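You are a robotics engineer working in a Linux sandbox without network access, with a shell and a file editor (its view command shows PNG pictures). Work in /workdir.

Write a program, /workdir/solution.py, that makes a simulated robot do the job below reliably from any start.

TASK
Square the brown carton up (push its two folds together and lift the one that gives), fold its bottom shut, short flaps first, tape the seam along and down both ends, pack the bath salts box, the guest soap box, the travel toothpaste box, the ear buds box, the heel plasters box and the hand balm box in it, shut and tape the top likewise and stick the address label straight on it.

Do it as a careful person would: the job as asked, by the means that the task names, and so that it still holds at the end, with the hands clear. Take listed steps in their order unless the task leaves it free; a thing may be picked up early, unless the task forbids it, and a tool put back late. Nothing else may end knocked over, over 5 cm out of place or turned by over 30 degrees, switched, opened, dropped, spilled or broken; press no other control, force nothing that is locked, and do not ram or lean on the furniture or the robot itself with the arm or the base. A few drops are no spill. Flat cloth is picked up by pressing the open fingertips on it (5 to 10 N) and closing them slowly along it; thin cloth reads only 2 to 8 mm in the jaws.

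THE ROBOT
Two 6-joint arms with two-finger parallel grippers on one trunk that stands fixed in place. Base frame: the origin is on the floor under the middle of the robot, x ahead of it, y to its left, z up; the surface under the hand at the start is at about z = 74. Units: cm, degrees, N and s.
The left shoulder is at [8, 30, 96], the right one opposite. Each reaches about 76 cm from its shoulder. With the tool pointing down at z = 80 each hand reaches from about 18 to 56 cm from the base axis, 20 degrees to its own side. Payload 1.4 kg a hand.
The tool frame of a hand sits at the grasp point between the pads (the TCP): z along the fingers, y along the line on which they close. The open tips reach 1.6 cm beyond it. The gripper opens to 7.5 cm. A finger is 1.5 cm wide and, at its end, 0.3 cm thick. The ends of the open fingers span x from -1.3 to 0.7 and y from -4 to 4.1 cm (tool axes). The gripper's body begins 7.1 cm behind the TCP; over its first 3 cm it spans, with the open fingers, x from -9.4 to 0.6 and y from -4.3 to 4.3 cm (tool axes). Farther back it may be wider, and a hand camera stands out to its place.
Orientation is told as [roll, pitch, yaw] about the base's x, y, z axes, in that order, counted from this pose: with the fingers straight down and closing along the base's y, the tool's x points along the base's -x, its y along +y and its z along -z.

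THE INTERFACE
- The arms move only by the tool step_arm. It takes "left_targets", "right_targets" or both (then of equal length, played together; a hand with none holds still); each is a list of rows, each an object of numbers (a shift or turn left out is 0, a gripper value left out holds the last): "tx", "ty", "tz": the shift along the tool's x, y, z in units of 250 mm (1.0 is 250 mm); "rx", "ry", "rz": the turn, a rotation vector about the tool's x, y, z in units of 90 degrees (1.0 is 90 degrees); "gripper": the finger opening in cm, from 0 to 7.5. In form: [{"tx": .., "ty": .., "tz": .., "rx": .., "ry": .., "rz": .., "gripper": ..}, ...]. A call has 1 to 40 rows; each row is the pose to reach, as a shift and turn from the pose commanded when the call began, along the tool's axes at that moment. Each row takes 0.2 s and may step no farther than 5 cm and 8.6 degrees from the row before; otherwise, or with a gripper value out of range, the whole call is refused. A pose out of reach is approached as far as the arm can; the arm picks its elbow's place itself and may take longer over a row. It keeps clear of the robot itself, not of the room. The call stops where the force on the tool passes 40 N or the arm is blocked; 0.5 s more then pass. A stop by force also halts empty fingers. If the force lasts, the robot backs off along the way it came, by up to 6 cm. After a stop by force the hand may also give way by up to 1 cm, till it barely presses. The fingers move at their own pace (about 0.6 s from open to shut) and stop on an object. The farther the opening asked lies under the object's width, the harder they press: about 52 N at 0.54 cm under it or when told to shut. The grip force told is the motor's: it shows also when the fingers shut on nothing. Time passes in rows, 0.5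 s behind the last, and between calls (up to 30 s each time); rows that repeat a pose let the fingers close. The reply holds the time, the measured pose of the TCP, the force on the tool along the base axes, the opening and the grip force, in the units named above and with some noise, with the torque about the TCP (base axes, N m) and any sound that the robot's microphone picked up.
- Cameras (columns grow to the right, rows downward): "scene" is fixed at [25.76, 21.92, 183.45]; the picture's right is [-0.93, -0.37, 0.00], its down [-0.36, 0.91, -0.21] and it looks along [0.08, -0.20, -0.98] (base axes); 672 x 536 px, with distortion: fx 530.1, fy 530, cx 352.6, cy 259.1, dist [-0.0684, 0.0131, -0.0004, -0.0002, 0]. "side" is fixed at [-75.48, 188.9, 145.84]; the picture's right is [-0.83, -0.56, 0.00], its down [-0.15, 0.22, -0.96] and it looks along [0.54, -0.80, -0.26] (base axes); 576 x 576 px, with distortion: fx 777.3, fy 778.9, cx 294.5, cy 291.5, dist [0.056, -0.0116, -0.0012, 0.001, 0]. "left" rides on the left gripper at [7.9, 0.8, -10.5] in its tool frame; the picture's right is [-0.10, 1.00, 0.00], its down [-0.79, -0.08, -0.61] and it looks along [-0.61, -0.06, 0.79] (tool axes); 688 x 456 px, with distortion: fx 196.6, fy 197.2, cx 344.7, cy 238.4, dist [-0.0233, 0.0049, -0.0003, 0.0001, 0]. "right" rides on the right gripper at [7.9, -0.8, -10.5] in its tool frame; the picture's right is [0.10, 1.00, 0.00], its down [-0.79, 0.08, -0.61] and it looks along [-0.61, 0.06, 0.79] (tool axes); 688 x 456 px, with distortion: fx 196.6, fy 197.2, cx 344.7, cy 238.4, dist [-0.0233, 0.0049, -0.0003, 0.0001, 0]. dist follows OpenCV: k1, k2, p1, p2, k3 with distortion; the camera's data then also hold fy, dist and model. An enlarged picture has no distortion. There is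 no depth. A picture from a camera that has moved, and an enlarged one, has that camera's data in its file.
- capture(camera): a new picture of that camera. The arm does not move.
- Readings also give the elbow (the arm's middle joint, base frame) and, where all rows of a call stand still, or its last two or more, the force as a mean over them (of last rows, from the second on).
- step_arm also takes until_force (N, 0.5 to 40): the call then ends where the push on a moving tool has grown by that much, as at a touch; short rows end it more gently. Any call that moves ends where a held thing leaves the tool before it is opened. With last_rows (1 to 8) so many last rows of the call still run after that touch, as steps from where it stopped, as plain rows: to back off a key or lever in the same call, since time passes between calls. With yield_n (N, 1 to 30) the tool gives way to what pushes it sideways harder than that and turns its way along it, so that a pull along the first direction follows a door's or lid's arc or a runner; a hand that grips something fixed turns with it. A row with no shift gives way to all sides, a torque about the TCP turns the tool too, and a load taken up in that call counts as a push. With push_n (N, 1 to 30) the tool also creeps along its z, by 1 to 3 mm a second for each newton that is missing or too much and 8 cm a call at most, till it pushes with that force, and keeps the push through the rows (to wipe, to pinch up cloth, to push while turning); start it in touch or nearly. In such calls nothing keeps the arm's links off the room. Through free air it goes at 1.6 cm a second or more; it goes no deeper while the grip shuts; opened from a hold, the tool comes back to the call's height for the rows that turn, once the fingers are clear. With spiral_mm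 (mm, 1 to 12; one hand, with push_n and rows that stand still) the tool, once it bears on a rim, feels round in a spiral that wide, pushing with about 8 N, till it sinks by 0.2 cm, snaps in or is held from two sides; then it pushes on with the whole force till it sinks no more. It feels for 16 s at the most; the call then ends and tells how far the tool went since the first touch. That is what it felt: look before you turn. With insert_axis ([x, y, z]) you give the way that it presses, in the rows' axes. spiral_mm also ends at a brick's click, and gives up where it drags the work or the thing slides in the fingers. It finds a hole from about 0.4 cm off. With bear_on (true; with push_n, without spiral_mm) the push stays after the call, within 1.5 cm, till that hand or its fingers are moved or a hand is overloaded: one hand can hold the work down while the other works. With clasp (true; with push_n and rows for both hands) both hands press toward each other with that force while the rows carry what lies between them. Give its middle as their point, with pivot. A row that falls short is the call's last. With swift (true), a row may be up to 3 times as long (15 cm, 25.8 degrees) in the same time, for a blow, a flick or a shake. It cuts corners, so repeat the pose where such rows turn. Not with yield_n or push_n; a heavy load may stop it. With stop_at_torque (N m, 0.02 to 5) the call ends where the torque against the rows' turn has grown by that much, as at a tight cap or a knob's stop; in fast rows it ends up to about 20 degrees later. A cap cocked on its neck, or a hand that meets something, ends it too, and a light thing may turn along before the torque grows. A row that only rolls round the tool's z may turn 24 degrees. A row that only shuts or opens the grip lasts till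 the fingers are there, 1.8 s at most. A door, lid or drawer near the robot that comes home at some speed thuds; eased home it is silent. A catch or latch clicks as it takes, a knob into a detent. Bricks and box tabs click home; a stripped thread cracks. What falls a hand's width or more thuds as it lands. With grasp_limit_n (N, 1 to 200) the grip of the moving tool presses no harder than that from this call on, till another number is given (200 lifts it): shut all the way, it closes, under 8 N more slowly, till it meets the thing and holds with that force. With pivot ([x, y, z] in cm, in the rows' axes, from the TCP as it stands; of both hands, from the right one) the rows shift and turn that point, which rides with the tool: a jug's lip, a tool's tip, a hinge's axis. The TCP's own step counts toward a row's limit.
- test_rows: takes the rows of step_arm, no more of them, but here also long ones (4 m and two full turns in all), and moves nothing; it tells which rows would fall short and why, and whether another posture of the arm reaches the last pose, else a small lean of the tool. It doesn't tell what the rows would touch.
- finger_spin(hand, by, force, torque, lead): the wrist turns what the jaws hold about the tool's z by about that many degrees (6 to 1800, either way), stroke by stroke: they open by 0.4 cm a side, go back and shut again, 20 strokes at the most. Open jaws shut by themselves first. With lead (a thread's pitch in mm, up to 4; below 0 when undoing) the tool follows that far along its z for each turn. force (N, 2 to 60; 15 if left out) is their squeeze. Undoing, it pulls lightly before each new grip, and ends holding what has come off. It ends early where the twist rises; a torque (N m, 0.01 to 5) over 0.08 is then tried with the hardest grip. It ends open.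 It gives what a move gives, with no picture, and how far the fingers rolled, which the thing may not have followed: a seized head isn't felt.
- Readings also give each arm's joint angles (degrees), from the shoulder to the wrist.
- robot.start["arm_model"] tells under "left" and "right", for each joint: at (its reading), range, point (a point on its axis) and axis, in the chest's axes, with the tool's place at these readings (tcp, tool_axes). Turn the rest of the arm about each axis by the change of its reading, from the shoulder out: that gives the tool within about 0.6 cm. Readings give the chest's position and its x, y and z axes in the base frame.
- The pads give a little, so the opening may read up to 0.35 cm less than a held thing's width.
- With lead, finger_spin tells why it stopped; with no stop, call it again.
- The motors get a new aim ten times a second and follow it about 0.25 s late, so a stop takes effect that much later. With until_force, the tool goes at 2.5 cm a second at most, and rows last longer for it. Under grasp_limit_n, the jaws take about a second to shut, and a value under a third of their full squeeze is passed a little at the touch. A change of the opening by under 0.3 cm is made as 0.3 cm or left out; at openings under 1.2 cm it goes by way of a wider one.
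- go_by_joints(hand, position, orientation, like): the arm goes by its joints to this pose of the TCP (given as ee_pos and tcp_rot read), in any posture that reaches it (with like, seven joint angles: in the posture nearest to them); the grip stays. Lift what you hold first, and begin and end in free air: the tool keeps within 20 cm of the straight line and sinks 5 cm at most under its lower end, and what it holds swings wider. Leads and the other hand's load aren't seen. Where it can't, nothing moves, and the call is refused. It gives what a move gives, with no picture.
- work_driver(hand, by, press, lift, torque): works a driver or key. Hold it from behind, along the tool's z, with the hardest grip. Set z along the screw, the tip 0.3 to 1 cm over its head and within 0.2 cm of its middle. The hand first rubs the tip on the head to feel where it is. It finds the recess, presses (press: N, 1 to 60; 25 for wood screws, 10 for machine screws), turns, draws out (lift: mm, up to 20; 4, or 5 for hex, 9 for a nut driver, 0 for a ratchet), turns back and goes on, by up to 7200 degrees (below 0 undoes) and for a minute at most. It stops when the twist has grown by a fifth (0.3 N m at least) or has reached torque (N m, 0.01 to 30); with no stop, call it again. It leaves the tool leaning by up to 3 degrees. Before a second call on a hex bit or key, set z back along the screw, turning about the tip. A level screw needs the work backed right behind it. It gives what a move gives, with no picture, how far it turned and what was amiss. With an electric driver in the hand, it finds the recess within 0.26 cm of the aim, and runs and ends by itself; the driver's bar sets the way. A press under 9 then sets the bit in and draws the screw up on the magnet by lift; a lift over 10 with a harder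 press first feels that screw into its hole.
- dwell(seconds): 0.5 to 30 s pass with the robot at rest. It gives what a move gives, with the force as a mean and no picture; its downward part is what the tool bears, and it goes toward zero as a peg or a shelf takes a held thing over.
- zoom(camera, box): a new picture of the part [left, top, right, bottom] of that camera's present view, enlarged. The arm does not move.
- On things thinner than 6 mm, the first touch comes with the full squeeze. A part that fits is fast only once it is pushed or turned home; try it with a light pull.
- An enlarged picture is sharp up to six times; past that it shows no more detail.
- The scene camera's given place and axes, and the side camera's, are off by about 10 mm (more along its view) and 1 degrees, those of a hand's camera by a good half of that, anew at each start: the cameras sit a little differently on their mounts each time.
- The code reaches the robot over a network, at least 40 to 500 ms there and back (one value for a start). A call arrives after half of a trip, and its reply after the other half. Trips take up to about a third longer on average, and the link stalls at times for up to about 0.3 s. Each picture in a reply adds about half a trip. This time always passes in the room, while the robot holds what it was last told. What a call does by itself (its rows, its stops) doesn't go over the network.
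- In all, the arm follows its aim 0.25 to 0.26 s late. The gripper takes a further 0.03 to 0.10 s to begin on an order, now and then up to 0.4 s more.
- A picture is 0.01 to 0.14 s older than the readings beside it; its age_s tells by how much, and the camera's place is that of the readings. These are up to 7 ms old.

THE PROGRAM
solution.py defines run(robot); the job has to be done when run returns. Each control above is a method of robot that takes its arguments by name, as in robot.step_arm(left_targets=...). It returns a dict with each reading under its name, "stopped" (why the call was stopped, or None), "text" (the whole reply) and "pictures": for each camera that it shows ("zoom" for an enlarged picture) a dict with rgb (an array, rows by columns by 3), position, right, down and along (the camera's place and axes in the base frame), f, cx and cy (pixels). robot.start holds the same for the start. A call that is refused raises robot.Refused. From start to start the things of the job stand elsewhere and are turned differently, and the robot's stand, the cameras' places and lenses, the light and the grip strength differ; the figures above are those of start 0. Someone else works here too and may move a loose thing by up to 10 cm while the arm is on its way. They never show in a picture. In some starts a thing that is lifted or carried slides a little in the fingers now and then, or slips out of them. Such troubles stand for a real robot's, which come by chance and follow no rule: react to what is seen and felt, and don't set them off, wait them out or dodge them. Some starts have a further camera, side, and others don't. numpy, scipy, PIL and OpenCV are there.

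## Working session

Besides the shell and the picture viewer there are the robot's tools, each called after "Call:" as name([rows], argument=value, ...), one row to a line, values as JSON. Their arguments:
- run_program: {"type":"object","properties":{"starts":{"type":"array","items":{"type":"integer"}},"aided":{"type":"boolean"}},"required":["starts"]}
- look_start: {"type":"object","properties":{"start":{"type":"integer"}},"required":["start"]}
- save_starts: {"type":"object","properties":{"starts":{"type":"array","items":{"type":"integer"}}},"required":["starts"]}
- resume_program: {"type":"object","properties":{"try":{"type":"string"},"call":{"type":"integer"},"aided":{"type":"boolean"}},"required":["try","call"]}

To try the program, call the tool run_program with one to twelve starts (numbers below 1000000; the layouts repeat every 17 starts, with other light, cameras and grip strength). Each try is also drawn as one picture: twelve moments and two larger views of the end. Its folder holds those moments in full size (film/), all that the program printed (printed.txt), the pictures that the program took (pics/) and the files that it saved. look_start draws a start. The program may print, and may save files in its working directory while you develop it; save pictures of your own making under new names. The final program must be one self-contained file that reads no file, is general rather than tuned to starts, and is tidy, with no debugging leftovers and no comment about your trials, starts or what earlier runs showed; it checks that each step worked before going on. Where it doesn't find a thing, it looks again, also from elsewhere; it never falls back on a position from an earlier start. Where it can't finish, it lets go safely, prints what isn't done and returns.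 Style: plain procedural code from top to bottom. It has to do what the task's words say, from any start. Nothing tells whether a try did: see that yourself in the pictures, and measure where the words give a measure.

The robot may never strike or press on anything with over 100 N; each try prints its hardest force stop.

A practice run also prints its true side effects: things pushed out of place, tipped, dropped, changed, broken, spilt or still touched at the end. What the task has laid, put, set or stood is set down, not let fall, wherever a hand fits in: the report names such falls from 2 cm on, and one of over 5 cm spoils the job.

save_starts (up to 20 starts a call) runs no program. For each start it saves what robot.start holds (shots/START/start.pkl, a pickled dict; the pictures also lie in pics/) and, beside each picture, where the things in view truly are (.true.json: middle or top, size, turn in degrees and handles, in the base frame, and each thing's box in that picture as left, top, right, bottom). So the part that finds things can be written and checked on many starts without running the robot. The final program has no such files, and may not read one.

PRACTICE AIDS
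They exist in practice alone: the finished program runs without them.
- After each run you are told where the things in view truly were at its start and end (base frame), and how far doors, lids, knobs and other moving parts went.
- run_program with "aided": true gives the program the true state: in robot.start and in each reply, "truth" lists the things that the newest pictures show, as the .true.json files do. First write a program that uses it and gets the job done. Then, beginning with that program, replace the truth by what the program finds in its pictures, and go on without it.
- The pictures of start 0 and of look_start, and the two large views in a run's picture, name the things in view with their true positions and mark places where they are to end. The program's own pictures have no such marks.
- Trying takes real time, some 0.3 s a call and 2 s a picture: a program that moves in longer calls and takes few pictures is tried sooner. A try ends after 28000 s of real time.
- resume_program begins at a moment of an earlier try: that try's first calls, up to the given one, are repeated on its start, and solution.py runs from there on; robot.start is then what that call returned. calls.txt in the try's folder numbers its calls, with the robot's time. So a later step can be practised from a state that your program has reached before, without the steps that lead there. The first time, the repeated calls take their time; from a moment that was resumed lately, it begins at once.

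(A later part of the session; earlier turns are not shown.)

```bash
cd /workdir; cat src/pack.py src/label.py
```

```text
# ---------------------------------------------------------------- moving and packing the boxes

# Each box's slot, in the order of packing: x, y, the box that lies under it, its turn and the height of its release.
# Tall boxes stay near the middle, clear of the short flaps as these swing in.
SLOTS = {"heel plasters box": (7.0, 3.5, None, 0, 1.2), "travel toothpaste box": (-4.8, -3.1, None, 0, 0.6),
         "guest soap box": (6.5, -2.3, None, 0, 1.1), "bath salts box": (-1.1, 3.5, None, 0, 1.2),
         "hand balm box": (-0.2, -4.3, "travel toothpaste box", 0, 0.6), "ear buds box": (-0.5, 2.9, "bath salts box", 90, 1.2)}
FLOOR, BOX_SQUEEZE = -4.5, 18


def box_size(name):
    return np.array(BOX_SIZES[name])


def box_block(name, pose):
    return block(pose[0], box_size(name) / 2, pose[1])


def box_balls(name):
    """Balls along a box's edges, in its own frame."""
    half = box_size(name) / 2 - 0.3
    steps = vec(*grid(np.linspace(-1, 1, 7), (-1, 0, 1), (-1, 1)))
    return np.array([(*(step * half), 0.3) for step in steps if (abs(step) == 1).sum() > 1])


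def box_grips(name):
    """Ways to hold a box from above, in its own frame: anywhere along it, leaning, and across either side that fits."""
    length, width, height = box_size(name)
    place, lean, yaw = grid(np.linspace(-1, 1, 7), range(-72, 73, 6), range(0, 360, 180 if length > 6 else 90))
    R = aim(yaw, lean)
    tip = toward(yaw) * (place * (np.where(yaw % 180, width, length) / 2 - 1.5))[:, None] + (height / 2 - 1.4) * Z
    return tip - R @ TIP, R


def grip_width(name, grip):
    return abs(grip[1][..., 1]) @ box_size(name)


def swayed(pose, grips, yaws, tilts):
    """The box's poses when it is turned a little about the grip, as the jaws will set it straight, and what that costs."""
    yaw, tilt = grid(yaws, tilts)
    across = axes_of(np.cross(grips[1][:, :, 1], Z), grips[1][:, :, 1], Z)[:, None]
    R = across @ turn(Z, yaw) @ turn(X, tilt) @ transposed(across)
    pivot = point_of(grips, TIP)[:, None] * (1, 1, 0)
    return compose(pose, (pivot - apply(R, pivot), R)), abs(yaw) / 45 + abs(tilt) / 25


def best_of_each(poses, scores):
    chosen = np.arange(len(scores)), scores.argmax(1)
    return pick(poses, chosen), scores[chosen]


def away_from(hand, place):
    return unit((place - arm_base(hand)) * (1, 1, 0))


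def table_options(hand, name, pose, grips, yaws=(0,), tilts=(0,), without=()):
    """For each grip the hand's best pose at a box on the table, and its score."""
    boxes, cost = swayed(pose, grips, yaws, tilts)
    poses = compose(boxes, (grips[0][:, None], grips[1][:, None]))
    local = hand_balls(7.5)
    margins = np.minimum.reduce([margin(hand, poses, local, room(name, *without)[1:]), slack(hand, shifted(poses, 4 * Z)) / 6 + 0.5,
                                 slack(hand, shifted(poses, away_from(hand, pose[0]))) / 6 + 0.5])
    fine = margins > -1
    balls = moved(local, pick(poses, fine))
    margins[fine] = np.minimum.reduce([margins[fine], 0.8 + clearance(balls, [TABLE_TOP]),
                                       1.0 + 2 * clearance(balls, [box_block(name, pose)])])
    # Where the jaws meet the box askew, both have to land well short of its ends.
    seen = compose(invert(pose), poses)
    skew = np.minimum(abs(seen[1][..., :2, 1]).min(-1), 0.7)
    lengthwise = abs(np.cross(grips[1][:, :, 1], Z))
    to_end = (lengthwise * (box_size(name) / 2 - abs(point_of(grips, TIP)))).sum(-1)[:, None]
    short = 1.4 + grip_width(name, grips)[:, None] / 2 * skew / np.sqrt(1 - skew ** 2) - to_end
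    return best_of_each(poses, np.minimum(margins, 1.5) - cost - 4 * np.maximum(short, 0))


def deck():
    """The open carton's frame for packing: at its floor, x to the robot's right."""
    along = -seam_direction()
    return S.pose["carton"][0] + FLOOR * Z, axes_of(along, np.cross(Z, along), Z)


def slot_pose(name):
    x, y, under, yaw, _ = SLOTS[name]
    z = box_size(under)[2] if under else 0.0
    return compose(deck(), (vec(x, y, z + box_size(name)[2] / 2), turn(Z, yaw)))


def shaft(*without):
    """The room's blocks, with the open carton's walls made thick outward and as high as its flaps."""
    rim = HIGH + FLAP - FLOOR
    walls = [block(side * (inner + 1.2) + rim / 2 * Z, (LONG + WIDE - inner + 1) * (1 - abs(side) - Z) + 1.2 * abs(side) + rim / 2 * Z)
             for axis, inner in ((X, LONG - WALL), (Y, WIDE - WALL)) for side in (axis, -axis)]
    return room("walls", *without) + blocks_at(deck(), walls)


def slot_options(name, grips):
    """For each grip the right hand's best pose to let go of a box in its slot, and its score."""
    boxes, cost = swayed(shifted(slot_pose(name), SLOTS[name][-1] * Z), grips, (0,), range(-24, 25, 3))
    poses = compose(boxes, (grips[0][:, None], grips[1][:, None]))
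    margins = np.minimum(margin("right", poses, hand_balls(grip_width(name, grips).max() + 0.7), shaft(name)),
                         slack("right", shifted(poses, 5 * Z)) / 6 + 0.5)
    off_centre = norm(point_of(grips, TIP)[:, None, :2])
    return best_of_each(poses, np.minimum(margins, 1.5) - 0.2 * cost - 0.3 * np.maximum(off_centre - 1.6, 0) - 0.04 * off_centre)


def take_box(hand, name, pose, grip):
    fingers(**{hand: 7.5})
    go(hand, shifted(pose, 4 * Z))
    pose = compose(seen_from(hand, name), pose)
    S.awkward.add(name)
    move(**{hand: [shifted(pose, 3 * Z), pose]}, step=1.0, hold=1)
    dbg('at box', falls_short(hand), desc(hand, pose), slack(hand, pose), force(hand), errors(only=[name]))
    require(norm(falls_short(hand)) < 1.5, f"the hand does not get at the {name}")
    fingers(7, **{hand: 0}, grasp_limit_n=BOX_SQUEEZE)
    dbg('gap', gap(hand), grip_width(name, grip), falls_short(hand))
    require(-0.9 < gap(hand) - grip_width(name, grip) < 1.2, f"the fingers missed the {name}")
    S.awkward.discard(name)
    take_up(hand, name, grip, box_balls(name))
    S.taken_at = pose
    lift(4 * Z, hand, step=1.0)


def ease_of_taking(name, pose, *without):
    return max(table_options(hand, name, pose, box_grips(name), (0, -24, 24), (0, -12, 12), without)[1].max() for hand in HANDS)


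def plan_pulls(name):
    """Ways to swing a box round by hooking the fingers over a side near one end: their worth, the ease of taking it
    then, the hand, its poses and the box's last pose."""
    start, (length, width, height), plans = S.pose[name], box_size(name), []
    lever, obstacles = length / 2 - 1.7, room(name, *CARTON_PARTS * int(S.shear < 55))[1:]
    lean, skew, roll = grid(range(0, 61, 6), range(-30, 31, 15), range(0, 360, 30))
    for hand, end, side in itertools.product(HANDS, (1, -1), (1, -1)):
        R = aim(90 * side + skew, lean, roll)
        hooks = vec(end * lever, side * (width / 2 + 0.5), height / 2) - R[:, :, 2] / R[:, 2:, 2] - R @ TIP, R
        poses = compose(start, hooks)
        first = np.minimum.reduce([margin(hand, poses, hand_balls(0), room(name)),
                                   slack(hand, shifted(poses, away_from(hand, start[0]))) / 6 + 0.5,
                                   1 + 5 * clearance(moved(hand_balls(0, -2.0), poses), [box_block(name, start)])])
        for swing in (25, 40, 55) if first.max() > 0.2 else ():
            pivot, turns = -end * (length ** 2 + width ** 2) / 14 / lever * X, turn(Z, -end * side * np.linspace(0, swing, 4))
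            boxes = compose(start, (pivot - turns @ pivot, turns))
            target = pick(boxes, -1)
            margins = np.minimum(first, margin(hand, compose(target, hooks), hand_balls(0), room(name)))
            scores = 2 * np.minimum(margins, 1.2) - abs(skew) / 60 - lean / 100
            if margins.max() > 0.2 and clearance(moved(box_balls(name), target), obstacles) > 0.5:
                ease = ease_of_taking(name, target)
                plans.append((scores.max() + 2 * ease - swing / 150, ease, hand, compose(boxes, pick(hooks, scores.argmax())), target))
    return plans


def pull_round(name, hand, poses, target):
    dbg('pull', name, hand, desc(hand, pick(poses, 0)), desc(hand, pick(poses, -1)), target[0], heading_of(target[1][:, 0]))
    fingers(**{hand: 0})
    go(hand, shifted(pick(poses, 0), 4 * Z))
    path = list(zip(*compose(seen_from(hand, name), poses)))
    move(**{hand: [shifted(path[0], 3 * Z), *path, shifted(path[-1], 4 * Z)]}, step=0.7, swing=4.0)
    note(name, target)
    stand_by(hand)
    track()
    relocate(name)
    S.awkward.discard(name)


def make_takeable(name):
    relocate(name)
    for _ in range(3):
        ease = -9.0 if name in S.awkward else ease_of_taking(name, S.pose[name])
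        plans = [plan for plan in plan_pulls(name) if plan[1] > ease + 0.3] if ease < 0.6 else []
        if not plans:
            return
        pull_round(name, *max(plans, key=lambda plan: plan[0])[2:])


def plan_shifts(name, targets):
    """Ways to take a box to one of some places on the table: their worth and least score, the hand, grip, poses and target."""
    grips, plans = box_grips(name), []
    for hand in HANDS:
        takes, scores = table_options(hand, name, S.pose[name], grips, (0, -12, 12, -24, 24), (0, -12, 12, -24, 24))
        best = np.argsort(0.1 * norm(grips[0][:, :2]) - scores)[:100]
        taking = scores[best] + 2 * np.minimum(scores[best], 0) - 0.1 * norm(grips[0][best, :2])
        for (target, worth), half_turn in itertools.product(targets if scores.max() > -1.5 else (), (0, 180)):
            target = target[0], target[1] @ turn(Z, half_turn)
            sets, also = table_options(hand, name, target, pick(grips, best))
            total = taking + worth + 0.3 * also + 3 * np.minimum(also, 0.5)
            k = total.argmax()
            plans.append((total[k], min(scores[best[k]], also[k]), hand, pick(grips, best[k]), pick(takes, best[k]), pick(sets, k), target))
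    return plans


def set_box_down(hand, pose, target):
    go(hand, shifted(pose, 3 * Z))
    move(**{hand: [with_tip(pose, -1.5 * Z)]}, step=0.8, hold=1)
    let_go(hand, target, 7.5)
    lift(4 * Z, hand)
    stand_by(hand)


def shift_box(name, plans):
    hand, grip, taking, setting, target = max(plans, key=lambda plan: plan[0])[2:]
    dbg('shift', name, hand, np.array(max(plans, key=lambda plan: plan[0])[:2]), desc(hand, taking), desc(hand, setting), target[0])
    take_box(hand, name, taking, grip)
    set_box_down(hand, setting, target)
    relocate(name)


def lying(name, x, y, yaw):
    return vec(x, y, TABLE + box_size(name)[2] / 2), turn(Z, yaw)


def plan_packing(name, pose, grips, releases, scores):
    """The grip and the poses with which the right hand best takes a box from a pose to its slot, and what that loses."""
    plans = []
    for half_turn in (0, 180):
        takes, also = table_options("right", name, (pose[0], pose[1] @ turn(Z, half_turn)), grips)
        total = 3 * (scores - scores.max()) + np.minimum(also - 1.0, 0) + 1.0
        k = total.argmax()
        plans.append((total[k], pick(grips, k), pick(takes, k), pick(releases, k)))
    return max(plans, key=lambda plan: plan[0])


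def slot_choices(name):
    grips = box_grips(name)
    releases, scores = slot_options(name, grips)
    best = np.argsort(-scores)[:30]
    return pick(grips, best), pick(releases, best), scores[best]


def staging_places(name, choices):
    places = [lying(name, *place) for place in zip(*grid((40, 44, 48), (3, 7, 11), range(0, 180, 20)))]
    places = [place for place in places if clearance(moved(box_balls(name), place), room(name)[1:]) > 1.5]
    return [(place, plan_packing(name, place, *choices)[0]) for place in places]


def go_down(way):
    """Lower the right hand along a way; where it is caught on a rim, come down once more beside that line."""
    move(right=way, step=1.0, swing=4.0, hold=1)
    for nudge in np.outer((1.0, -1.0), deck()[1][:, 0]):
        if falls_short("right")[2] < -1.4:
            dbg('caught', falls_short("right"))
            move(right=way[:-8:-1] + [shifted(pose, nudge) for pose in way[-7:-1]] + way[-1:], step=1.0, swing=4.0, hold=1)
    require(falls_short("right")[2] > -3.0, "the hand is caught on the carton's rim")


def put_in_slot(name, release):
    """Lower the box that the right hand holds into its slot, also if it has slid in the fingers."""
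    rim, planned = S.pose["carton"][0][2] + HIGH + FLAP, S.grip["right"]
    way_in = way_out("right", release, riding("right"), shaft(), Z, lambda pose: pose[0][2] > rim + 8)
    go("right", way_in[-1])
    look_in_hand("right")
    grip = S.grip["right"]
    slid = max(norm(grip[0] - planned[0]), angle_between(grip[1], planned[1]) / 10)
    if slid > 0.7:
        # Where the hand has no room to make up for all of that, the box may land a little beside its place.
        options = [between(grip, planned, min(excused / slid, 1))[:2] for excused in (0, 0.6, 1.3)]
        releases, scores = slot_options(name, [np.array(part) for part in zip(*options)])
        k = np.argmax(np.minimum(scores, -0.6) - (0, 0.05, 0.1))
        dbg('slid', grip[0] - planned[0], angle_between(grip[1], planned[1]), scores, k)
        require(scores[k] > -0.9, f"the {name} has slid in the fingers")
        release = pick(releases, k)
        way_in = way_out("right", release, riding("right"), shaft(), Z, lambda pose: pose[0][2] > rim + 8)
    go_down(way_in[::-1])
    dbg(contents(name), 'hand off', where('right')[0] - release[0])
    opening = gap("right") + 0.8
    let_go("right", slot_pose(name), opening)
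    S.packed.add(name)
    dbg(contents(name))
    move(right=way_out("right", release, hand_balls(opening), shaft(name), Z, lambda pose: pose[0][2] > rim + 3)[1:], step=1.5)


def seen_inside(name, pose, size, least):
    """Whether a box's colours cover a share of a block's top in the open carton, as far as the camera overhead can look in."""
    view = shoot("scene", surroundings("carton"))[0]
    top = point_of(pose, vec(*np.meshgrid(*2 * [np.linspace(-0.4, 0.4, 15)]), 0.5) * size)
    eye, rim = view_pose(view)[0], S.pose["carton"][0][2] + HIGH + FLAP
    at_rim = point_of(invert(S.pose["carton"]), top + (eye - top) * (rim - top[..., 2:]) / (eye[2] - top[..., 2:]))
    coloured, in_sight = colour_votes([view], top, THINGS[name].colours)[(abs(at_rim[..., :2]) < (LONG - 1, WIDE - 1)).all(-1)].sum(0)
    dbg('inside', name, 100 * coloured / (in_sight + 0.001), in_sight)
    return coloured >= least * in_sight


def in_carton(name):
    dbg('in carton?', point_of(invert(deck()), S.pose[name][0]))
    return (abs(point_of(invert(deck()), S.pose[name][0])[:2]) < (LONG + 1, WIDE + 1)).all()


def pack_box(name):
    lost = name == S.on_the_way and name not in S.pose and not S.held
    if lost and seen_inside(name, deck(), vec(2 * LONG, 2 * WIDE, 8), 0.04):
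        S.packed.add(name)
        print(f"The {name} has fallen into the carton.")
        return
    if name not in S.packed:
        make_takeable(name)
        choices = slot_choices(name)
        if plan_packing(name, S.pose[name], *choices)[0] < 0.5:
            plans = plan_shifts(name, staging_places(name, choices))
            require(plans, f"no hand reaches the {name}")
            shift_box(name, plans)
        score, grip, taking, release = plan_packing(name, S.pose[name], *choices)
        dbg('pack', name, score, choices[2][0], grip[0], desc('right', taking), desc('right', release))
        take_box("right", name, taking, grip)
        S.on_the_way = name
        put_in_slot(name, release)
    look_at_flaps(SHORT_FACES, "top")
    dbg(contents())
    if not seen_inside(name, slot_pose(name), box_size(name), 0.2):
        forget(name)
        if find(name, shoot("scene")) and not in_carton(name) and still_there(name):
            S.packed.discard(name)
            raise Trouble(f"the {name} lies outside the carton")
        note(name, slot_pose(name))


def work_area():
    """Blocks over the places that the carton, the gun and the hands will need."""
    area = [block((49, -8, TABLE), (17, 19, 6)), block((48, -9, TABLE), (26, 8, 6), turn(Z, -29)),
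            block(PACKING_SPOT[0], (15, 12, 6), turn(Z, PACKING_SPOT[1])), block((44, 7, TABLE), (10, 10, 6))]
    for place, heading in way_to_squaring_place(3) if S.shear < 55 else ():
        area += [block(place + 7.5 * toward(heading), half, turn(Z, heading)) for half in ((19.5, 13.2, 6), (24.5, 8, 6))]
    return area


def stays_in_reach(name, pose):
    """Whether a hand can take a box from this pose once the carton stands open for packing."""
    carton, shut = standing(*PACKING_SPOT[0][:2], PACKING_SPOT[1], "top"), {(face, "bottom"): 90.0 for face in SHORT_FACES + LONG_FACES}
    return supposing(carton, lambda: ease_of_taking(name, pose), shut) > 0.45


def free_places(name):
    """Poses for a box beside the work, where the table is seen to be bare, and what each is worth."""
    view, found = shoot("scene")[0], []
    for x, y in zip(*grid(range(20, 70, 4), range(-60, 61, 4))):
        hand = "left" if y > 0 else "right"
        pose = lying(name, x, y, heading_of(vec(x, y, 0) - arm_base(hand)))
        balls = moved(box_balls(name), pose)
        bare = colour_votes([view], vec(*np.meshgrid(x + np.arange(-4, 5), y + np.arange(-4, 5)), TABLE), "table")[..., 0].mean()
        free = min(clearance(balls, room(name)[1:]) - 2, clearance(balls, work_area()))
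        if free > 0.5 and bare > 0.7 and x > S.near_edge + 2:
            found.append((pose, min(free, 3) / 3 - norm(pose[0] - S.pose[name][0]) / 50 - abs(norm(pose[0] - arm_base(hand)) - 48) / 30))
    return sorted(found, key=lambda one: -one[1])


def move_aside(name):
    make_takeable(name)
    places = free_places(name)
    sides = [[place for place in places if place[0][0][1] * side > 0][:6] for side in SIDE.values()]
    places = [place for place in sides[0] + sides[1] if stays_in_reach(name, place[0])]
    plans = [plan for plan in plan_shifts(name, places) if plan[1] > -0.5]
    dbg('aside', name, len(places), len(plans))
    if plans:
        shift_box(name, plans)


def in_the_way(name):
    """Whether a box lies in the way of the work, or would get out of reach behind it."""
    return clearance(moved(box_balls(name), S.pose[name]), work_area()) < 0 or not stays_in_reach(name, S.pose[name])


# ---------------------------------------------------------------- the address label

LABEL_PINCH, LABEL_OFF_SEAM = -4.2, 3.8
LABEL_BALLS = np.array([(x, y, -(y + 4) / 4, 1.2 + (y + 4) / 4) for x in (-2.5, 2.5) for y in (-1.5, 1.5, 4.5)])


def label_place():
    """The label's pose on the shut carton: beside the seam and along it."""
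    along = -seam_direction()
    return S.pose["carton"][0] + (HIGH + WALL / 2) * Z + LABEL_OFF_SEAM * np.cross(Z, along), axes_of(np.cross(along, Z), along, Z)


def take_label():
    """Pinch the end of the label that stands out of the feeder, and draw it off."""
    relocate("label")
    slant, lean, roll = grid(range(-50, 51, 5), (66, 72, 78), (90, -90))
    R = aim(90 + slant, lean, roll)
    grips, pose = (LABEL_PINCH * Y - R @ TIP, R), S.pose["label"]
    stages = [pose, *(shifted(pose, -5 * pose[1][:, 1] + up * Z) for up in (0, 12)), shifted(label_place(), 1.3 * Z)]
    margins = np.minimum.reduce([slack("left", compose(stage, grips)) / 6 for stage in stages]
                                + [margin("left", compose(stage, grips), hand_balls(3.0, -1.0), room("label")) for stage in stages[:2]])
    k = np.argmax(np.minimum(margins, 1.5) - abs(slant) / 60 + lean / 60)
    grip = pick(grips, k)
    dbg('label', margins[k], slant[k], lean[k], roll[k])
    fingers(left=3.0)
    go("left", shifted(compose(pose, grip), -5 * pose[1][:, 1]))
    stayed("label")
    pose = S.pose["label"]
    move([compose(pose, grip)], step=0.8, hold=1)
    settle(left=compose(pose, grip))
    fingers(6, left=0)
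    S.blocks["feeder"] = S.blocks["label"][1:]
    take_up("left", "label", grip, LABEL_BALLS)
    move([compose(shifted(pose, -back * pose[1][:, 1] + up * Z), grip) for back, up in ((2, 0.5), (5, 2), (5, 12))], step=0.6)
    go("left", compose(shifted(label_place(), 9 * Z), grip))
    note("label", pose)
    if quality_of(shoot("scene", surroundings("label")), "label") > 0.45:
        empty_hand("left")
        del S.blocks["feeder"]
        raise Trouble("the label stayed on the feeder")
    forget("label")


def stick_label():
    """Lay the label's free end on the carton, press it on, let go of the other end and wipe it all down."""
    target = label_place()
    pose = compose(shifted(target, 1.3 * Z), S.grip["left"])
    go("left", shifted(pose, 7.7 * Z))
    settle(left=shifted(pose, 7.7 * Z))
    lift(-7.7 * Z, "left", step=0.6)
    wipe = [target[1] @ vec(x, y - 2.5, 0) for x, y in ((0, 4.8), (2.4, 4.8), (2.4, -4.8), (0, -4.8), (0, 4.8), (-2.4, 4.8), (-2.4, -4.8))]
    press, least = best_touch("right", point_of(target, vec(0, 2.5, 0.5)), Z, body_balls("left", pose, hand_balls(2)), wipe)
    dbg('press', least, desc('right', press))
    fingers(right=0)
    go("right", shifted(press, 4 * Z))
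    move(right=[press, with_tip(press, -12 * Z)], step=0.6, hold=2)
    let_go("left", target, 1.6)
    del S.blocks["label"]
    move([shifted(pose, -4 * target[1][:, 1]), shifted(pose, -6 * target[1][:, 1] + 7 * Z)], step=0.8)
    spots = [shifted(press, by) for by in wipe]
    dbg(fl('pressed'))
    holding = press_down([roller_spot(9.5, ROLLER_RADIUS - 0.5) + side * target[1][:, 0] for side in (0, 4, -4)], spots, 20)
    move(right=[with_tip(spot, -6 * Z) for spot in [press] + spots] + [spots[-1], shifted(spots[-1], 4 * Z)], step=0.8)
    dbg(fl('wiped'))
    ease_off(holding)
    stand_by("right")


def check_label():
    track()
    S.pose["label"] = place = label_place()
    views, blocks, S.blocks = views_of("label"), S.blocks, {}
    fit = snap_to_edges(views, ["label"], {"label": 2 * ON_TABLE})["label"]
    S.blocks = blocks
    dbg('label fit', 100 * fit, angle_between(S.pose["label"][1], place[1]), S.pose['label'][0] - place[0])
    require(fit > 0.5 and angle_between(S.pose["label"][1], place[1]) < 10, "the label does not lie straight on the carton")
```

```bash
cd /workdir; cat src/find.py
```

```text
# ---------------------------------------------------------------- finding things and calibrating

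def thing(colours, parts, height, width=5.0, round=(), solid=None, anchor=np.zeros(3)):
    """Its colours and parts, the height of its frame, the width and middle of its patch of colour, and the blocks to keep clear of."""
    return SimpleNamespace(colours=colours, parts=parts, height=height, width=width, round=round, solid=solid or parts, anchor=anchor)


def box_thing(size, colours):
    return thing(colours, [block((0, 0, 0), np.array(size) / 2)], TABLE + size[2] / 2)


BOX_SIZES = {"heel plasters box": (7.5, 5.0, 2.4), "travel toothpaste box": (11.5, 3.4, 2.8), "guest soap box": (8.2, 5.2, 3.0),
             "bath salts box": (8.8, 5.2, 4.0), "hand balm box": (5.6, 4.8, 4.0), "ear buds box": (7.8, 4.8, 3.8)}
BOX_COLOURS = ("red pink", "white green", "purple", "white pink", "yellow", "blue pink")
LABEL = block((0, 0, 0), (3.8, 5.7, 0.02))
THINGS = {
    "carton": thing("brown tape", carton_shape(90.0, (0.0,) * 8), TABLE + 0.62, 25),
    "leaflet": thing("white brown tape", [block((0, -2.95, 0), (21, 0.2, 14.85), turn(X, -26.8))], 87.3),
    "gun": thing("red tape", [block((-9, -1.7, -0.4), (6.35, 1.1, 2.1)), block((3.6, 0.9, 0.1), (5.3, 5.3, 2.4)),
                              block((3.6, 0.9, 2.55), (3.65, 3.65, 0.05)), block((14.17, -5.05, 0.1), (1.2, 1.2, 2.6))], 76.9, 10,
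                 round=(1, 2, 3), anchor=vec(3.6, 0.9, 0)),
    "label": thing("white", [LABEL], 81.5, 8, solid=[LABEL, block((0, 2.6, -3.8), (6, 5.9, 3.7))]),
    **{name: box_thing(size, colours) for (name, size), colours in zip(BOX_SIZES.items(), BOX_COLOURS)}}
ON_TABLE = np.array([1.0, 1, 0, 0, 0, 4])
ARM_SPREAD = np.array([0.4, 0.4, 0.5, 2.2, 1.5, 3.5, 0.4, 0.4, 1.1, 0.4, 0.4, 0.4, 0.2, 0.25, 0.3, 0.2, 0.4, 0])
FLAW_SPREAD = {"scene": np.array([0.7, 0.7, 2.0, 0.8, 0.8, 0.8]), "left": ARM_SPREAD, "right": ARM_SPREAD}
UNKNOWN = [block((70, 0, 78), (52, 80, 4.5)), block((75, 0, 90), (15, 60, 14))]
# Postures of the left arm from which its camera sees the table; the right arm takes their mirror images.
SURVEY = np.array([(35, 6, 152, -50, 70, 86), (8, 28, 120, 75, 65, -99), (25, 30, 102, 76, 56, 54),
                   (-45, 44, 74, 77, -19, 73), (-44, 57, 47, 69, -23, 108), (-51, 54, 37, 75, -34, -91),
                   (-64, 14, 158, -75, -27, -99), (-66, -1, 158, -40, -76, 47)], float)


def note(name, pose):
    if name == "carton":
        note_carton(pose)
    else:
        S.pose[name], S.blocks[name] = pose[:2], blocks_at(pose, THINGS[name].solid)


def forget(name):
    if name in S.pose:
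        S.former[name] = S.pose.pop(name)
    for key in CARTON_PARTS if name == "carton" else [name]:
        S.blocks.pop(key, None)


def surroundings(name, by=3.0):
    """Points round a thing, that far out."""
    return (corners_of(name)[:, None] + by * vec(*grid((-1, 1), (-1, 1), (-0.3, 0.3)))).reshape(-1, 3)


def without_others(view, name):
    """A view with all known things but one left out."""
    taken = sum((silhouette(view, known, corners_of(known))[0] for known in found() if known != name), np.uint8(~view.free))
    return SimpleNamespace(**{**vars(view), "free": view.free & (cv2.dilate(taken, np.ones((2, 2))) == 0)})


def colour_votes(views, places, colours):
    """For each place of a grid, in how many views it has one of these colours and in how many it is in sight."""
    votes = 0
    for view in views:
        pixels, depth = project(view.coarse, view_pose(view), places)
        layers = np.dstack([share_of(view, colours) * view.free, view.free])
        votes = votes + cv2.remap(layers, pixels.astype(np.float32), None, cv2.INTER_LINEAR) * (depth > 5)[..., None]
    return votes


def patches(views, name):
    """Places where the views have a patch of a thing's colours."""
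    places = vec(*np.meshgrid(np.arange(10, 92), np.arange(-72, 72)), THINGS[name].height)
    votes = colour_votes(views, places, THINGS[name].colours)
    near, wide = (cv2.GaussianBlur(votes[..., 0] / (votes[..., 1] + 0.2), (0, 0), k * THINGS[name].width) for k in (0.35, 1.0))
    peaks = (near - wide == cv2.dilate(near - wide, np.ones((5, 5)))) & (near - wide > 0.04)
    return places[peaks][np.argsort((wide - near)[peaks])[:6]]


def quality_of(views, name):
    quality, in_sight = likeness(views, name)
    return quality @ in_sight / (in_sight.sum() + 0.05)


def rough_poses(name, views, axes, places):
    """The few poses at which a thing's outline best covers its colours."""
    tries, poses = [], []
    for place, R in itertools.product(patches(views, name) if places is None else places, axes):
        S.pose[name] = place - R @ THINGS[name].anchor, R
        tries.append((outline_score(views, [name]), S.pose[name]))
    for _, S.pose[name] in sorted(tries, key=lambda one: -one[0])[:4]:
        climb(lambda changes: outline_score(views, [name], changes), name, 2 * ON_TABLE)
        poses.append(S.pose[name])
    return poses


def find(name, views, axes=turn(Z, np.arange(0, 180, 30.0)), places=None):
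    """Search views for a thing that is turned about one of these ways; gives how well it fits, or 0."""
    whole, views, results = views, [without_others(view, name) for view in views], [(0, None)]
    starts, overhead = rough_poses(name, views, axes, places), [view for view in views if view.camera == "scene"]
    if len(overhead) < len(views):
        starts += rough_poses(name, overhead, axes, places)[:2]
    if name in S.former:
        starts += [(S.former[name][0], turn(Z, by) @ S.former[name][1]) for by in ((0, 90) if name in BOX_SIZES else (0,))]
    for S.pose[name] in starts:
        if max(quality_of(views, name), quality_of(overhead, name)) > 0.2:
            edges = snap_to_edges(whole, [name], {name: 3 * ON_TABLE}, (1.5, 1.2, 0.8, 0.5, 0.35, 0.35))[name]
            fit = quality_of(views, name) + 2 * edges
            results.append((fit * (fit > 1.3), S.pose[name]))
    fit, pose = max(results, key=lambda one: one[0])
    S.pose.pop(name, None)
    if fit:
        note(name, pose)
    if fit and (name != "gun" or handle_found(whole)):
        return fit
    forget(name)
    return 0


def flat_axes(heading):
    """The carton's axes when it lies on its front wall with its bottom to the robot."""
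    along = toward(heading)
    return axes_of(along, -Z, np.cross(along, -Z))


HINTS = {"carton": [flat_axes(np.arange(-135, -44, 15.0))], "label": [turn(Z, np.arange(-150, -29, 30.0))],
         "leaflet": [turn(Z, vec(-90)), vec(*grid(np.arange(66, 100, 6), np.arange(-30, 31, 10), 87.3))],
         "gun": [turn(Z, np.arange(0, 360, 20.0))]}


RESTING = np.concatenate([turn(Z, np.arange(0, 360, 20.0)) @ R
                          for R in (np.eye(3), turn(X, 180), turn(X, 90), turn(X, -90), turn(Y, 90))])


def find_all(views):
    """Search views for all things that are not known yet; of the two white boxes, the one that fits better comes first."""
    white = {name: 0 for name in BOX_SIZES if "white" in THINGS[name].colours and name not in S.pose}
    for name in THINGS:
        if name not in S.pose and name not in white:
            find(name, views, *HINTS.get(name, ()))
    for name in white:
        white[name] = find(name, views)
        forget(name)
    for name in sorted(white, key=white.get, reverse=True):
        find(name, views)


def found():
    return [name for name in THINGS if name in S.pose]


def match_arm(hand, views):
    """Find roughly how far an arm's joints are off, from the colours in its camera's views."""
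    def score(changes):
        return outline_score([view for view in views if view.camera == hand], found(), changes)

    S.flaw[hand] = np.zeros(18)
    wrists = np.pad(vec(*grid((-6, -3, 0, 3, 6), (-3, 0, 3), (-8, -4, 0, 4, 8))), ((0, 0), (3, 12)))
    accept({hand: max(wrists, key=lambda change: score({hand: change}))})
    climb(score, hand, np.r_[2, 2, 2, 3, 3, 3, np.zeros(12)], 2)


def calibrate(scene_views, hand_views):
    """Fit the flaws of arms and cameras and the places of all things to the views; gives how well each fits."""
    def fit_all(*reaches):
        return snap_to_edges(views, found(), {**FLAW_SPREAD, **{name: 3 * ON_TABLE for name in found()}}, reaches)

    views, shares = scene_views + hand_views, {}
    find_all(scene_views)
    require(len(found()) > 2, "the things on the table are not to be made out")
    for k in range(3):
        unmatched = [hand for hand in HANDS if shares.get(hand, 0) < 0.75]
        for hand in unmatched:
            match_arm(hand, views)
        if unmatched:
            shares = fit_all(2.0, 1.6, 1.2, 0.8, 0.5)
        for name in THINGS:
            if shares.get(name, 0) < (0.55 if k else 0.7) or k == 0 and name in ("gun", "hand balm box"):
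                forget(name)
        find_all(views)
        shares = fit_all(1.2, 1.0, 0.8, 0.6, 0.5, 0.35, 0.35)
        dbg(' '.join(f'{k[:2]}{x*100:.0f}' for k, x in shares.items()))
        if all(shares.get(name, 0) > 0.55 for name in THINGS) and all(shares[hand] > 0.75 for hand in HANDS):
            break
    return shares


def survey():
    """Look at the table from above and from both hands, to find the things and the flaws of arms and cameras."""
    for name in THINGS:
        forget(name)
    S.blocks["unknown"] = UNKNOWN
    fingers(left=0, right=0)
    park(*sorted(HANDS, key=lambda hand: -abs(where(hand)[0][1])))
    scene_views, hand_views = shoot("scene"), []
    for hand in HANDS:
        for q in SURVEY:
            go(hand, posture(hand, q))
            rest()
            hand_views += shoot(hand)
        park(hand)
    del S.blocks["unknown"]
    shares = calibrate(scene_views, hand_views)
    require(len(found()) == len(THINGS), "found no " + ", ".join(name for name in THINGS if name not in S.pose))
    require(min(shares[hand] for hand in HANDS) > 0.6, "the cameras' pictures do not agree")
    S.near_edge, S.seen = min(corners_of(name)[:, 0].min() for name in THINGS), carton_state()


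def views_of(name):
    """Enlarged views of a thing from all the cameras that face it."""
    return [view for camera in S.wide for view in shoot(camera, surroundings(name))]


def viewpoint(hand, points, normal):
    """A pose from which a hand's camera sees points of a surface as squarely as it can, past its own fingers."""
    rng, mount, middle = np.random.default_rng(0), true_mount(hand), points.mean(0)
    eyes = middle + rng.uniform(14, 30, (6000, 1)) * unit(normal + 0.5 * Z + rng.normal(0, 0.5, (6000, 3)))
    R = ORIENTATIONS[rng.integers(len(ORIENTATIONS), size=6000)]
    poses = eyes - R @ mount[0], R
    sight = unit(((points[:, None] - eyes)[..., None, :] @ R @ mount[1])[..., 0, :])
    past = (sight[..., 2] > 0.7) & ((sight[..., 1] < -0.15) | (abs(sight[..., 0]) > 0.4))
    poses, facing = pick(poses, past.all(0)), unit(eyes - middle)[past.all(0)] @ normal
    margins = margin(hand, poses, riding(hand), room(), arm_now(other(hand)))
    return pick(poses, np.argmax(np.minimum(margins, 3) + facing))


def handle_votes(views):
    """In how many views the gun's handle is red where it is taken to be, and in how many that place is in sight."""
    places = point_of(S.pose["gun"], vec(np.linspace(-14, -5, 10)[None], -1.7, 1.2))
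    return colour_votes(views, places, "red").mean((0, 1))


def handle_found(views):
    """The round roll fits any turn of the gun, so turn the gun about it to where the handle is seen."""
    before, anchor = S.pose["gun"], THINGS["gun"].anchor
    alone, tries = [without_others(view, "gun") for view in views], []
    for R in turn(Z, np.arange(0, 360, 3.0)):
        S.pose["gun"] = point_of(before, anchor) - R @ anchor, R
        red, in_sight = handle_votes(alone)
        tries.append((red / (in_sight + 0.5), S.pose["gun"]))
    share, pose = max(tries, key=lambda one: one[0])
    S.pose["gun"] = pose if angle_between(pose[1], before[1]) > 15 else before
    snap_to_edges(views, ["gun"], {"gun": 2 * ON_TABLE})
    return share > 0.09


def search(name):
    """Find a thing that is not where it was: from here, with the arms out of the way, and then from elsewhere."""
    forget(name)
    views = [view for camera in S.wide for view in shoot(camera)]
    for hand, pose in [*PARK.items()] + [(hand, posture(hand, q)) for q in SURVEY for hand in HANDS]:
        if find(name, views, *HINTS.get(name, ())):
            return
        if margin(hand, pose, riding(hand), room(), arm_now(other(hand))) > 1:
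            go(hand, pose)
            views += shoot(hand) + (shoot("scene") if pose is PARK[hand] else [])
    forget(name)
    raise Trouble(f"the {name} is nowhere to be seen")


def note_box(name, size, pose):
    BOX_SIZES[name], THINGS[name] = size, box_thing(size, THINGS[name].colours)
    wireframe.cache_clear()
    note(name, (pose[0] * (1, 1, 0) + THINGS[name].height * Z, pose[1]))


def fits_on_some_face(name, views):
    """Try a box on each of its faces, as it may have tumbled."""
    size, pose = BOX_SIZES[name], S.pose[name]
    fits = [(0.72, size, pose)]
    for k, yaw in itertools.product(range(3), (0, 90)):
        note_box(name, (*sorted(np.delete(size, k), reverse=True), size[k]), (pose[0], pose[1] @ turn(Z, yaw)))
        fit = snap_to_edges(views, [name], {name: 2 * ON_TABLE}, (1.5, 1.2, 0.8, 0.5, 0.35, 0.35))[name]
        fits.append((fit + 0.1 * (k == 2), BOX_SIZES[name], S.pose[name]))
    fit, *best = max(fits, key=lambda one: one[0])
    note_box(name, *best)
    dbg('faces', name, np.array([f[0] for f in fits[1:]]) * 10, np.array(BOX_SIZES[name]))
    return fit > 0.72


def still_there(name):
    views = views_of(name)
    fit = snap_to_edges(views, [name], {name: ON_TABLE})[name]
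    if name in BOX_SIZES and fit < 0.68 and fits_on_some_face(name, views):
        return True
    return fit > 0.55 and (name != "gun" or handle_votes([without_others(view, name) for view in views]) @ (2, -1) > -0.2)


def relocate(name):
    """Look anew at a thing that lies on the table; gives the shift and turn by which it was found off."""
    before = S.pose.get(name) or S.former[name]
    if name == "carton":
        track()
    elif name not in S.pose or not still_there(name):
        search(name)
    return compose(S.pose[name], invert(before))


def stayed(name):
    """Look at a thing that a hand has come near to; gives the small move of it that was seen."""
    before, goals = S.pose[name], {hand: aimed(hand) for hand in HANDS}
    moved_by = relocate(name)
    require(norm(S.pose[name][0] - before[0]) < 1.2 and angle_between(S.pose[name][1], before[1]) < 8, f"the {name} has moved")
    for hand, goal in goals.items():
        if norm(aimed(hand)[0] - goal[0]) > 0.5:
            go(hand, goal)
    return moved_by


def seen_from(hand, name):
    """The move that takes a thing to where the hand over it sees it, which also makes up for that arm's errors."""
    before, spread = S.pose[name], np.array([1.0, 1.0, 0.4, 0, 0, 4])
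    views = shoot(hand, surroundings(name))
    if views:
        climb(lambda changes: outline_score(views, [name], changes), name, spread)
        fit, seen = snap_to_edges(views, [name], {name: spread})[name], S.pose[name]
        note(name, before)
        dbg('seen from', hand, fit * 100, seen[0] - before[0], angle_between(seen[1], before[1]))
        if fit > 0.6 and norm(seen[0] - before[0]) < 2.4 and angle_between(seen[1], before[1]) < 8:
            return compose(seen, invert(before))
    return stayed(name)


def swing_flap(views, flap):
    """Set a flap to the angle at which the views show its edges best."""
    others, now = others_than("carton"), S.flaps.get(flap, 0.0)
    own = wireframe("carton")[1][0] == 3 + CARTON_PARTS.index(flap)

    def support(angle):
        change = np.r_[np.zeros(7), [(angle - now) * (one == flap) for one in FLAPS]]
        profiles = [edge_profiles(view, "carton", {"carton": change}, 0.4, others) for view in views]
        contrast = np.concatenate([contrast[own[k], 4:-4].max(1) for k, _, contrast, _, _ in profiles])
        return (contrast / (contrast + 0.08) - 0.45).sum() - abs(angle - now) / 25

    S.flaps[flap] = max(np.r_[now, np.arange(-10.0, 101, 4)], key=support)


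def fit_carton(flaps):
    """How well the carton fits new views of it, and its state."""
    views = views_of("carton")
    climb(lambda changes: outline_score(views, ["carton"], changes), "carton", np.r_[1.5 * ON_TABLE, 6.0])
    snap_to_edges(views, ["carton"], {"carton": np.r_[2 * ON_TABLE, 8.0, np.zeros(8)]}, (1.2, 0.8, 0.5))
    for flap in flaps:
        swing_flap(views, flap)
    spread = np.r_[2 * ON_TABLE, 8.0, [5.0 * (flap in flaps) for flap in FLAPS]]
    return snap_to_edges(views, ["carton"], {"carton": spread}, (0.5, 0.35, 0.35))["carton"], carton_state()


def find_carton(views, state):
    """Search views for the carton, folded as in this state, on any of its sides; the less it is turned, the likelier."""
    R, results = state[0][1], [(0, state)]
    turned = RESTING[np.argsort(angle_between(RESTING, R))]
    for axes in np.split(turned, (6, 24, 45, 68)) if state[1] > 55 else [flat_axes(np.arange(-180, 0, 15.0))]:
        suppose(state)
        fit = find("carton", views, axes)
        if fit:
            results.append((fit - angle_between(S.pose["carton"][1], R) / 400, carton_state()))
    fit, best = max(results, key=lambda one: one[0])
    suppose(best)
    return fit


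def track(*flaps):
    """Look anew at the carton: its place, its shear and the angles of these flaps.

    If it is not as expected, search for it and look again, with the arms ever farther out of the way."""
    expected, fits = carton_state(), []
    for retreat, hands in ((park, ()), (stand_by, HANDS), (park, HANDS)):
        retreat(*hands)
        fits.append(fit_carton(flaps))
        if fits[-1][0] < 0.6:
            views = [view for camera in S.wide for view in shoot(camera)]
            fits += [fit_carton(flaps) for state in (expected, S.seen) if find_carton(views, state)]
        fit, state = max(fits, key=lambda one: one[0])
        suppose(state if fit > 0.45 else expected)
        if fit > 0.55:
            break
    require(fit > 0.45, "the carton is not to be made out")
    S.seen = state
    return fit


def take_up(hand, name, grip, balls):
    forget(name)
    S.held[hand], S.grip[hand], S.carried[hand] = name, grip, moved(balls, invert(grip))


def empty_hand(hand):
    for table in (S.grip, S.carried, S.load):
        table.pop(hand, None)
    return S.held.pop(hand)


def let_go(hand, pose, opening):
    """Open the fingers from the thing that they have set down at this pose."""
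    note(empty_hand(hand), pose)
    fingers(**{hand: opening}, grasp_limit_n=200)


def look_in_hand(hand, sway=4.0):
    """Measure how a thing sits in the hand: nearly as it was taken, turned by about so many degrees, or slid far in the fingers."""
    def outline(pose):
        S.pose[name] = pose
        return outline_score(views, [name])

    def fitted(pose):
        S.pose[name] = pose
        return snap_to_edges(views, [name], {name: np.repeat((0.6, sway), 3)})[name], quality_of(views, name), S.pose[name]

    name, before = S.held[hand], S.grip[hand]
    require(gap(hand) > 1.2, f"the {name} has slipped out")
    expected = S.pose[name] = compose(where(hand), invert(before))
    views = views_of(name)
    x, z, angle = grid(np.linspace(-3, 3, 5), (-1, 0, 1.5, 3), range(-90, 91, 10))
    slid = zip(*compose(compose(where(hand), (TIP + vec(x, 0, z) - turn(Y, angle) @ TIP, turn(Y, angle))), invert(before)))
    near, far = fitted(expected), max(map(fitted, sorted(slid, key=outline)[-6:]), key=lambda one: one[0] + one[1] / 2)
    fit, _, pose = far if far[1] > near[1] + 0.35 else near
    dbg('in hand fit', 100 * np.array([*near[:2], *far[:2]]))
    if fit > 0.5:
        S.grip[hand] = compose(invert(pose), where(hand))
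        S.carried[hand] = moved(moved(S.carried[hand], before), invert(S.grip[hand]))
    del S.pose[name]
    S.blocks.pop(name, None)
```

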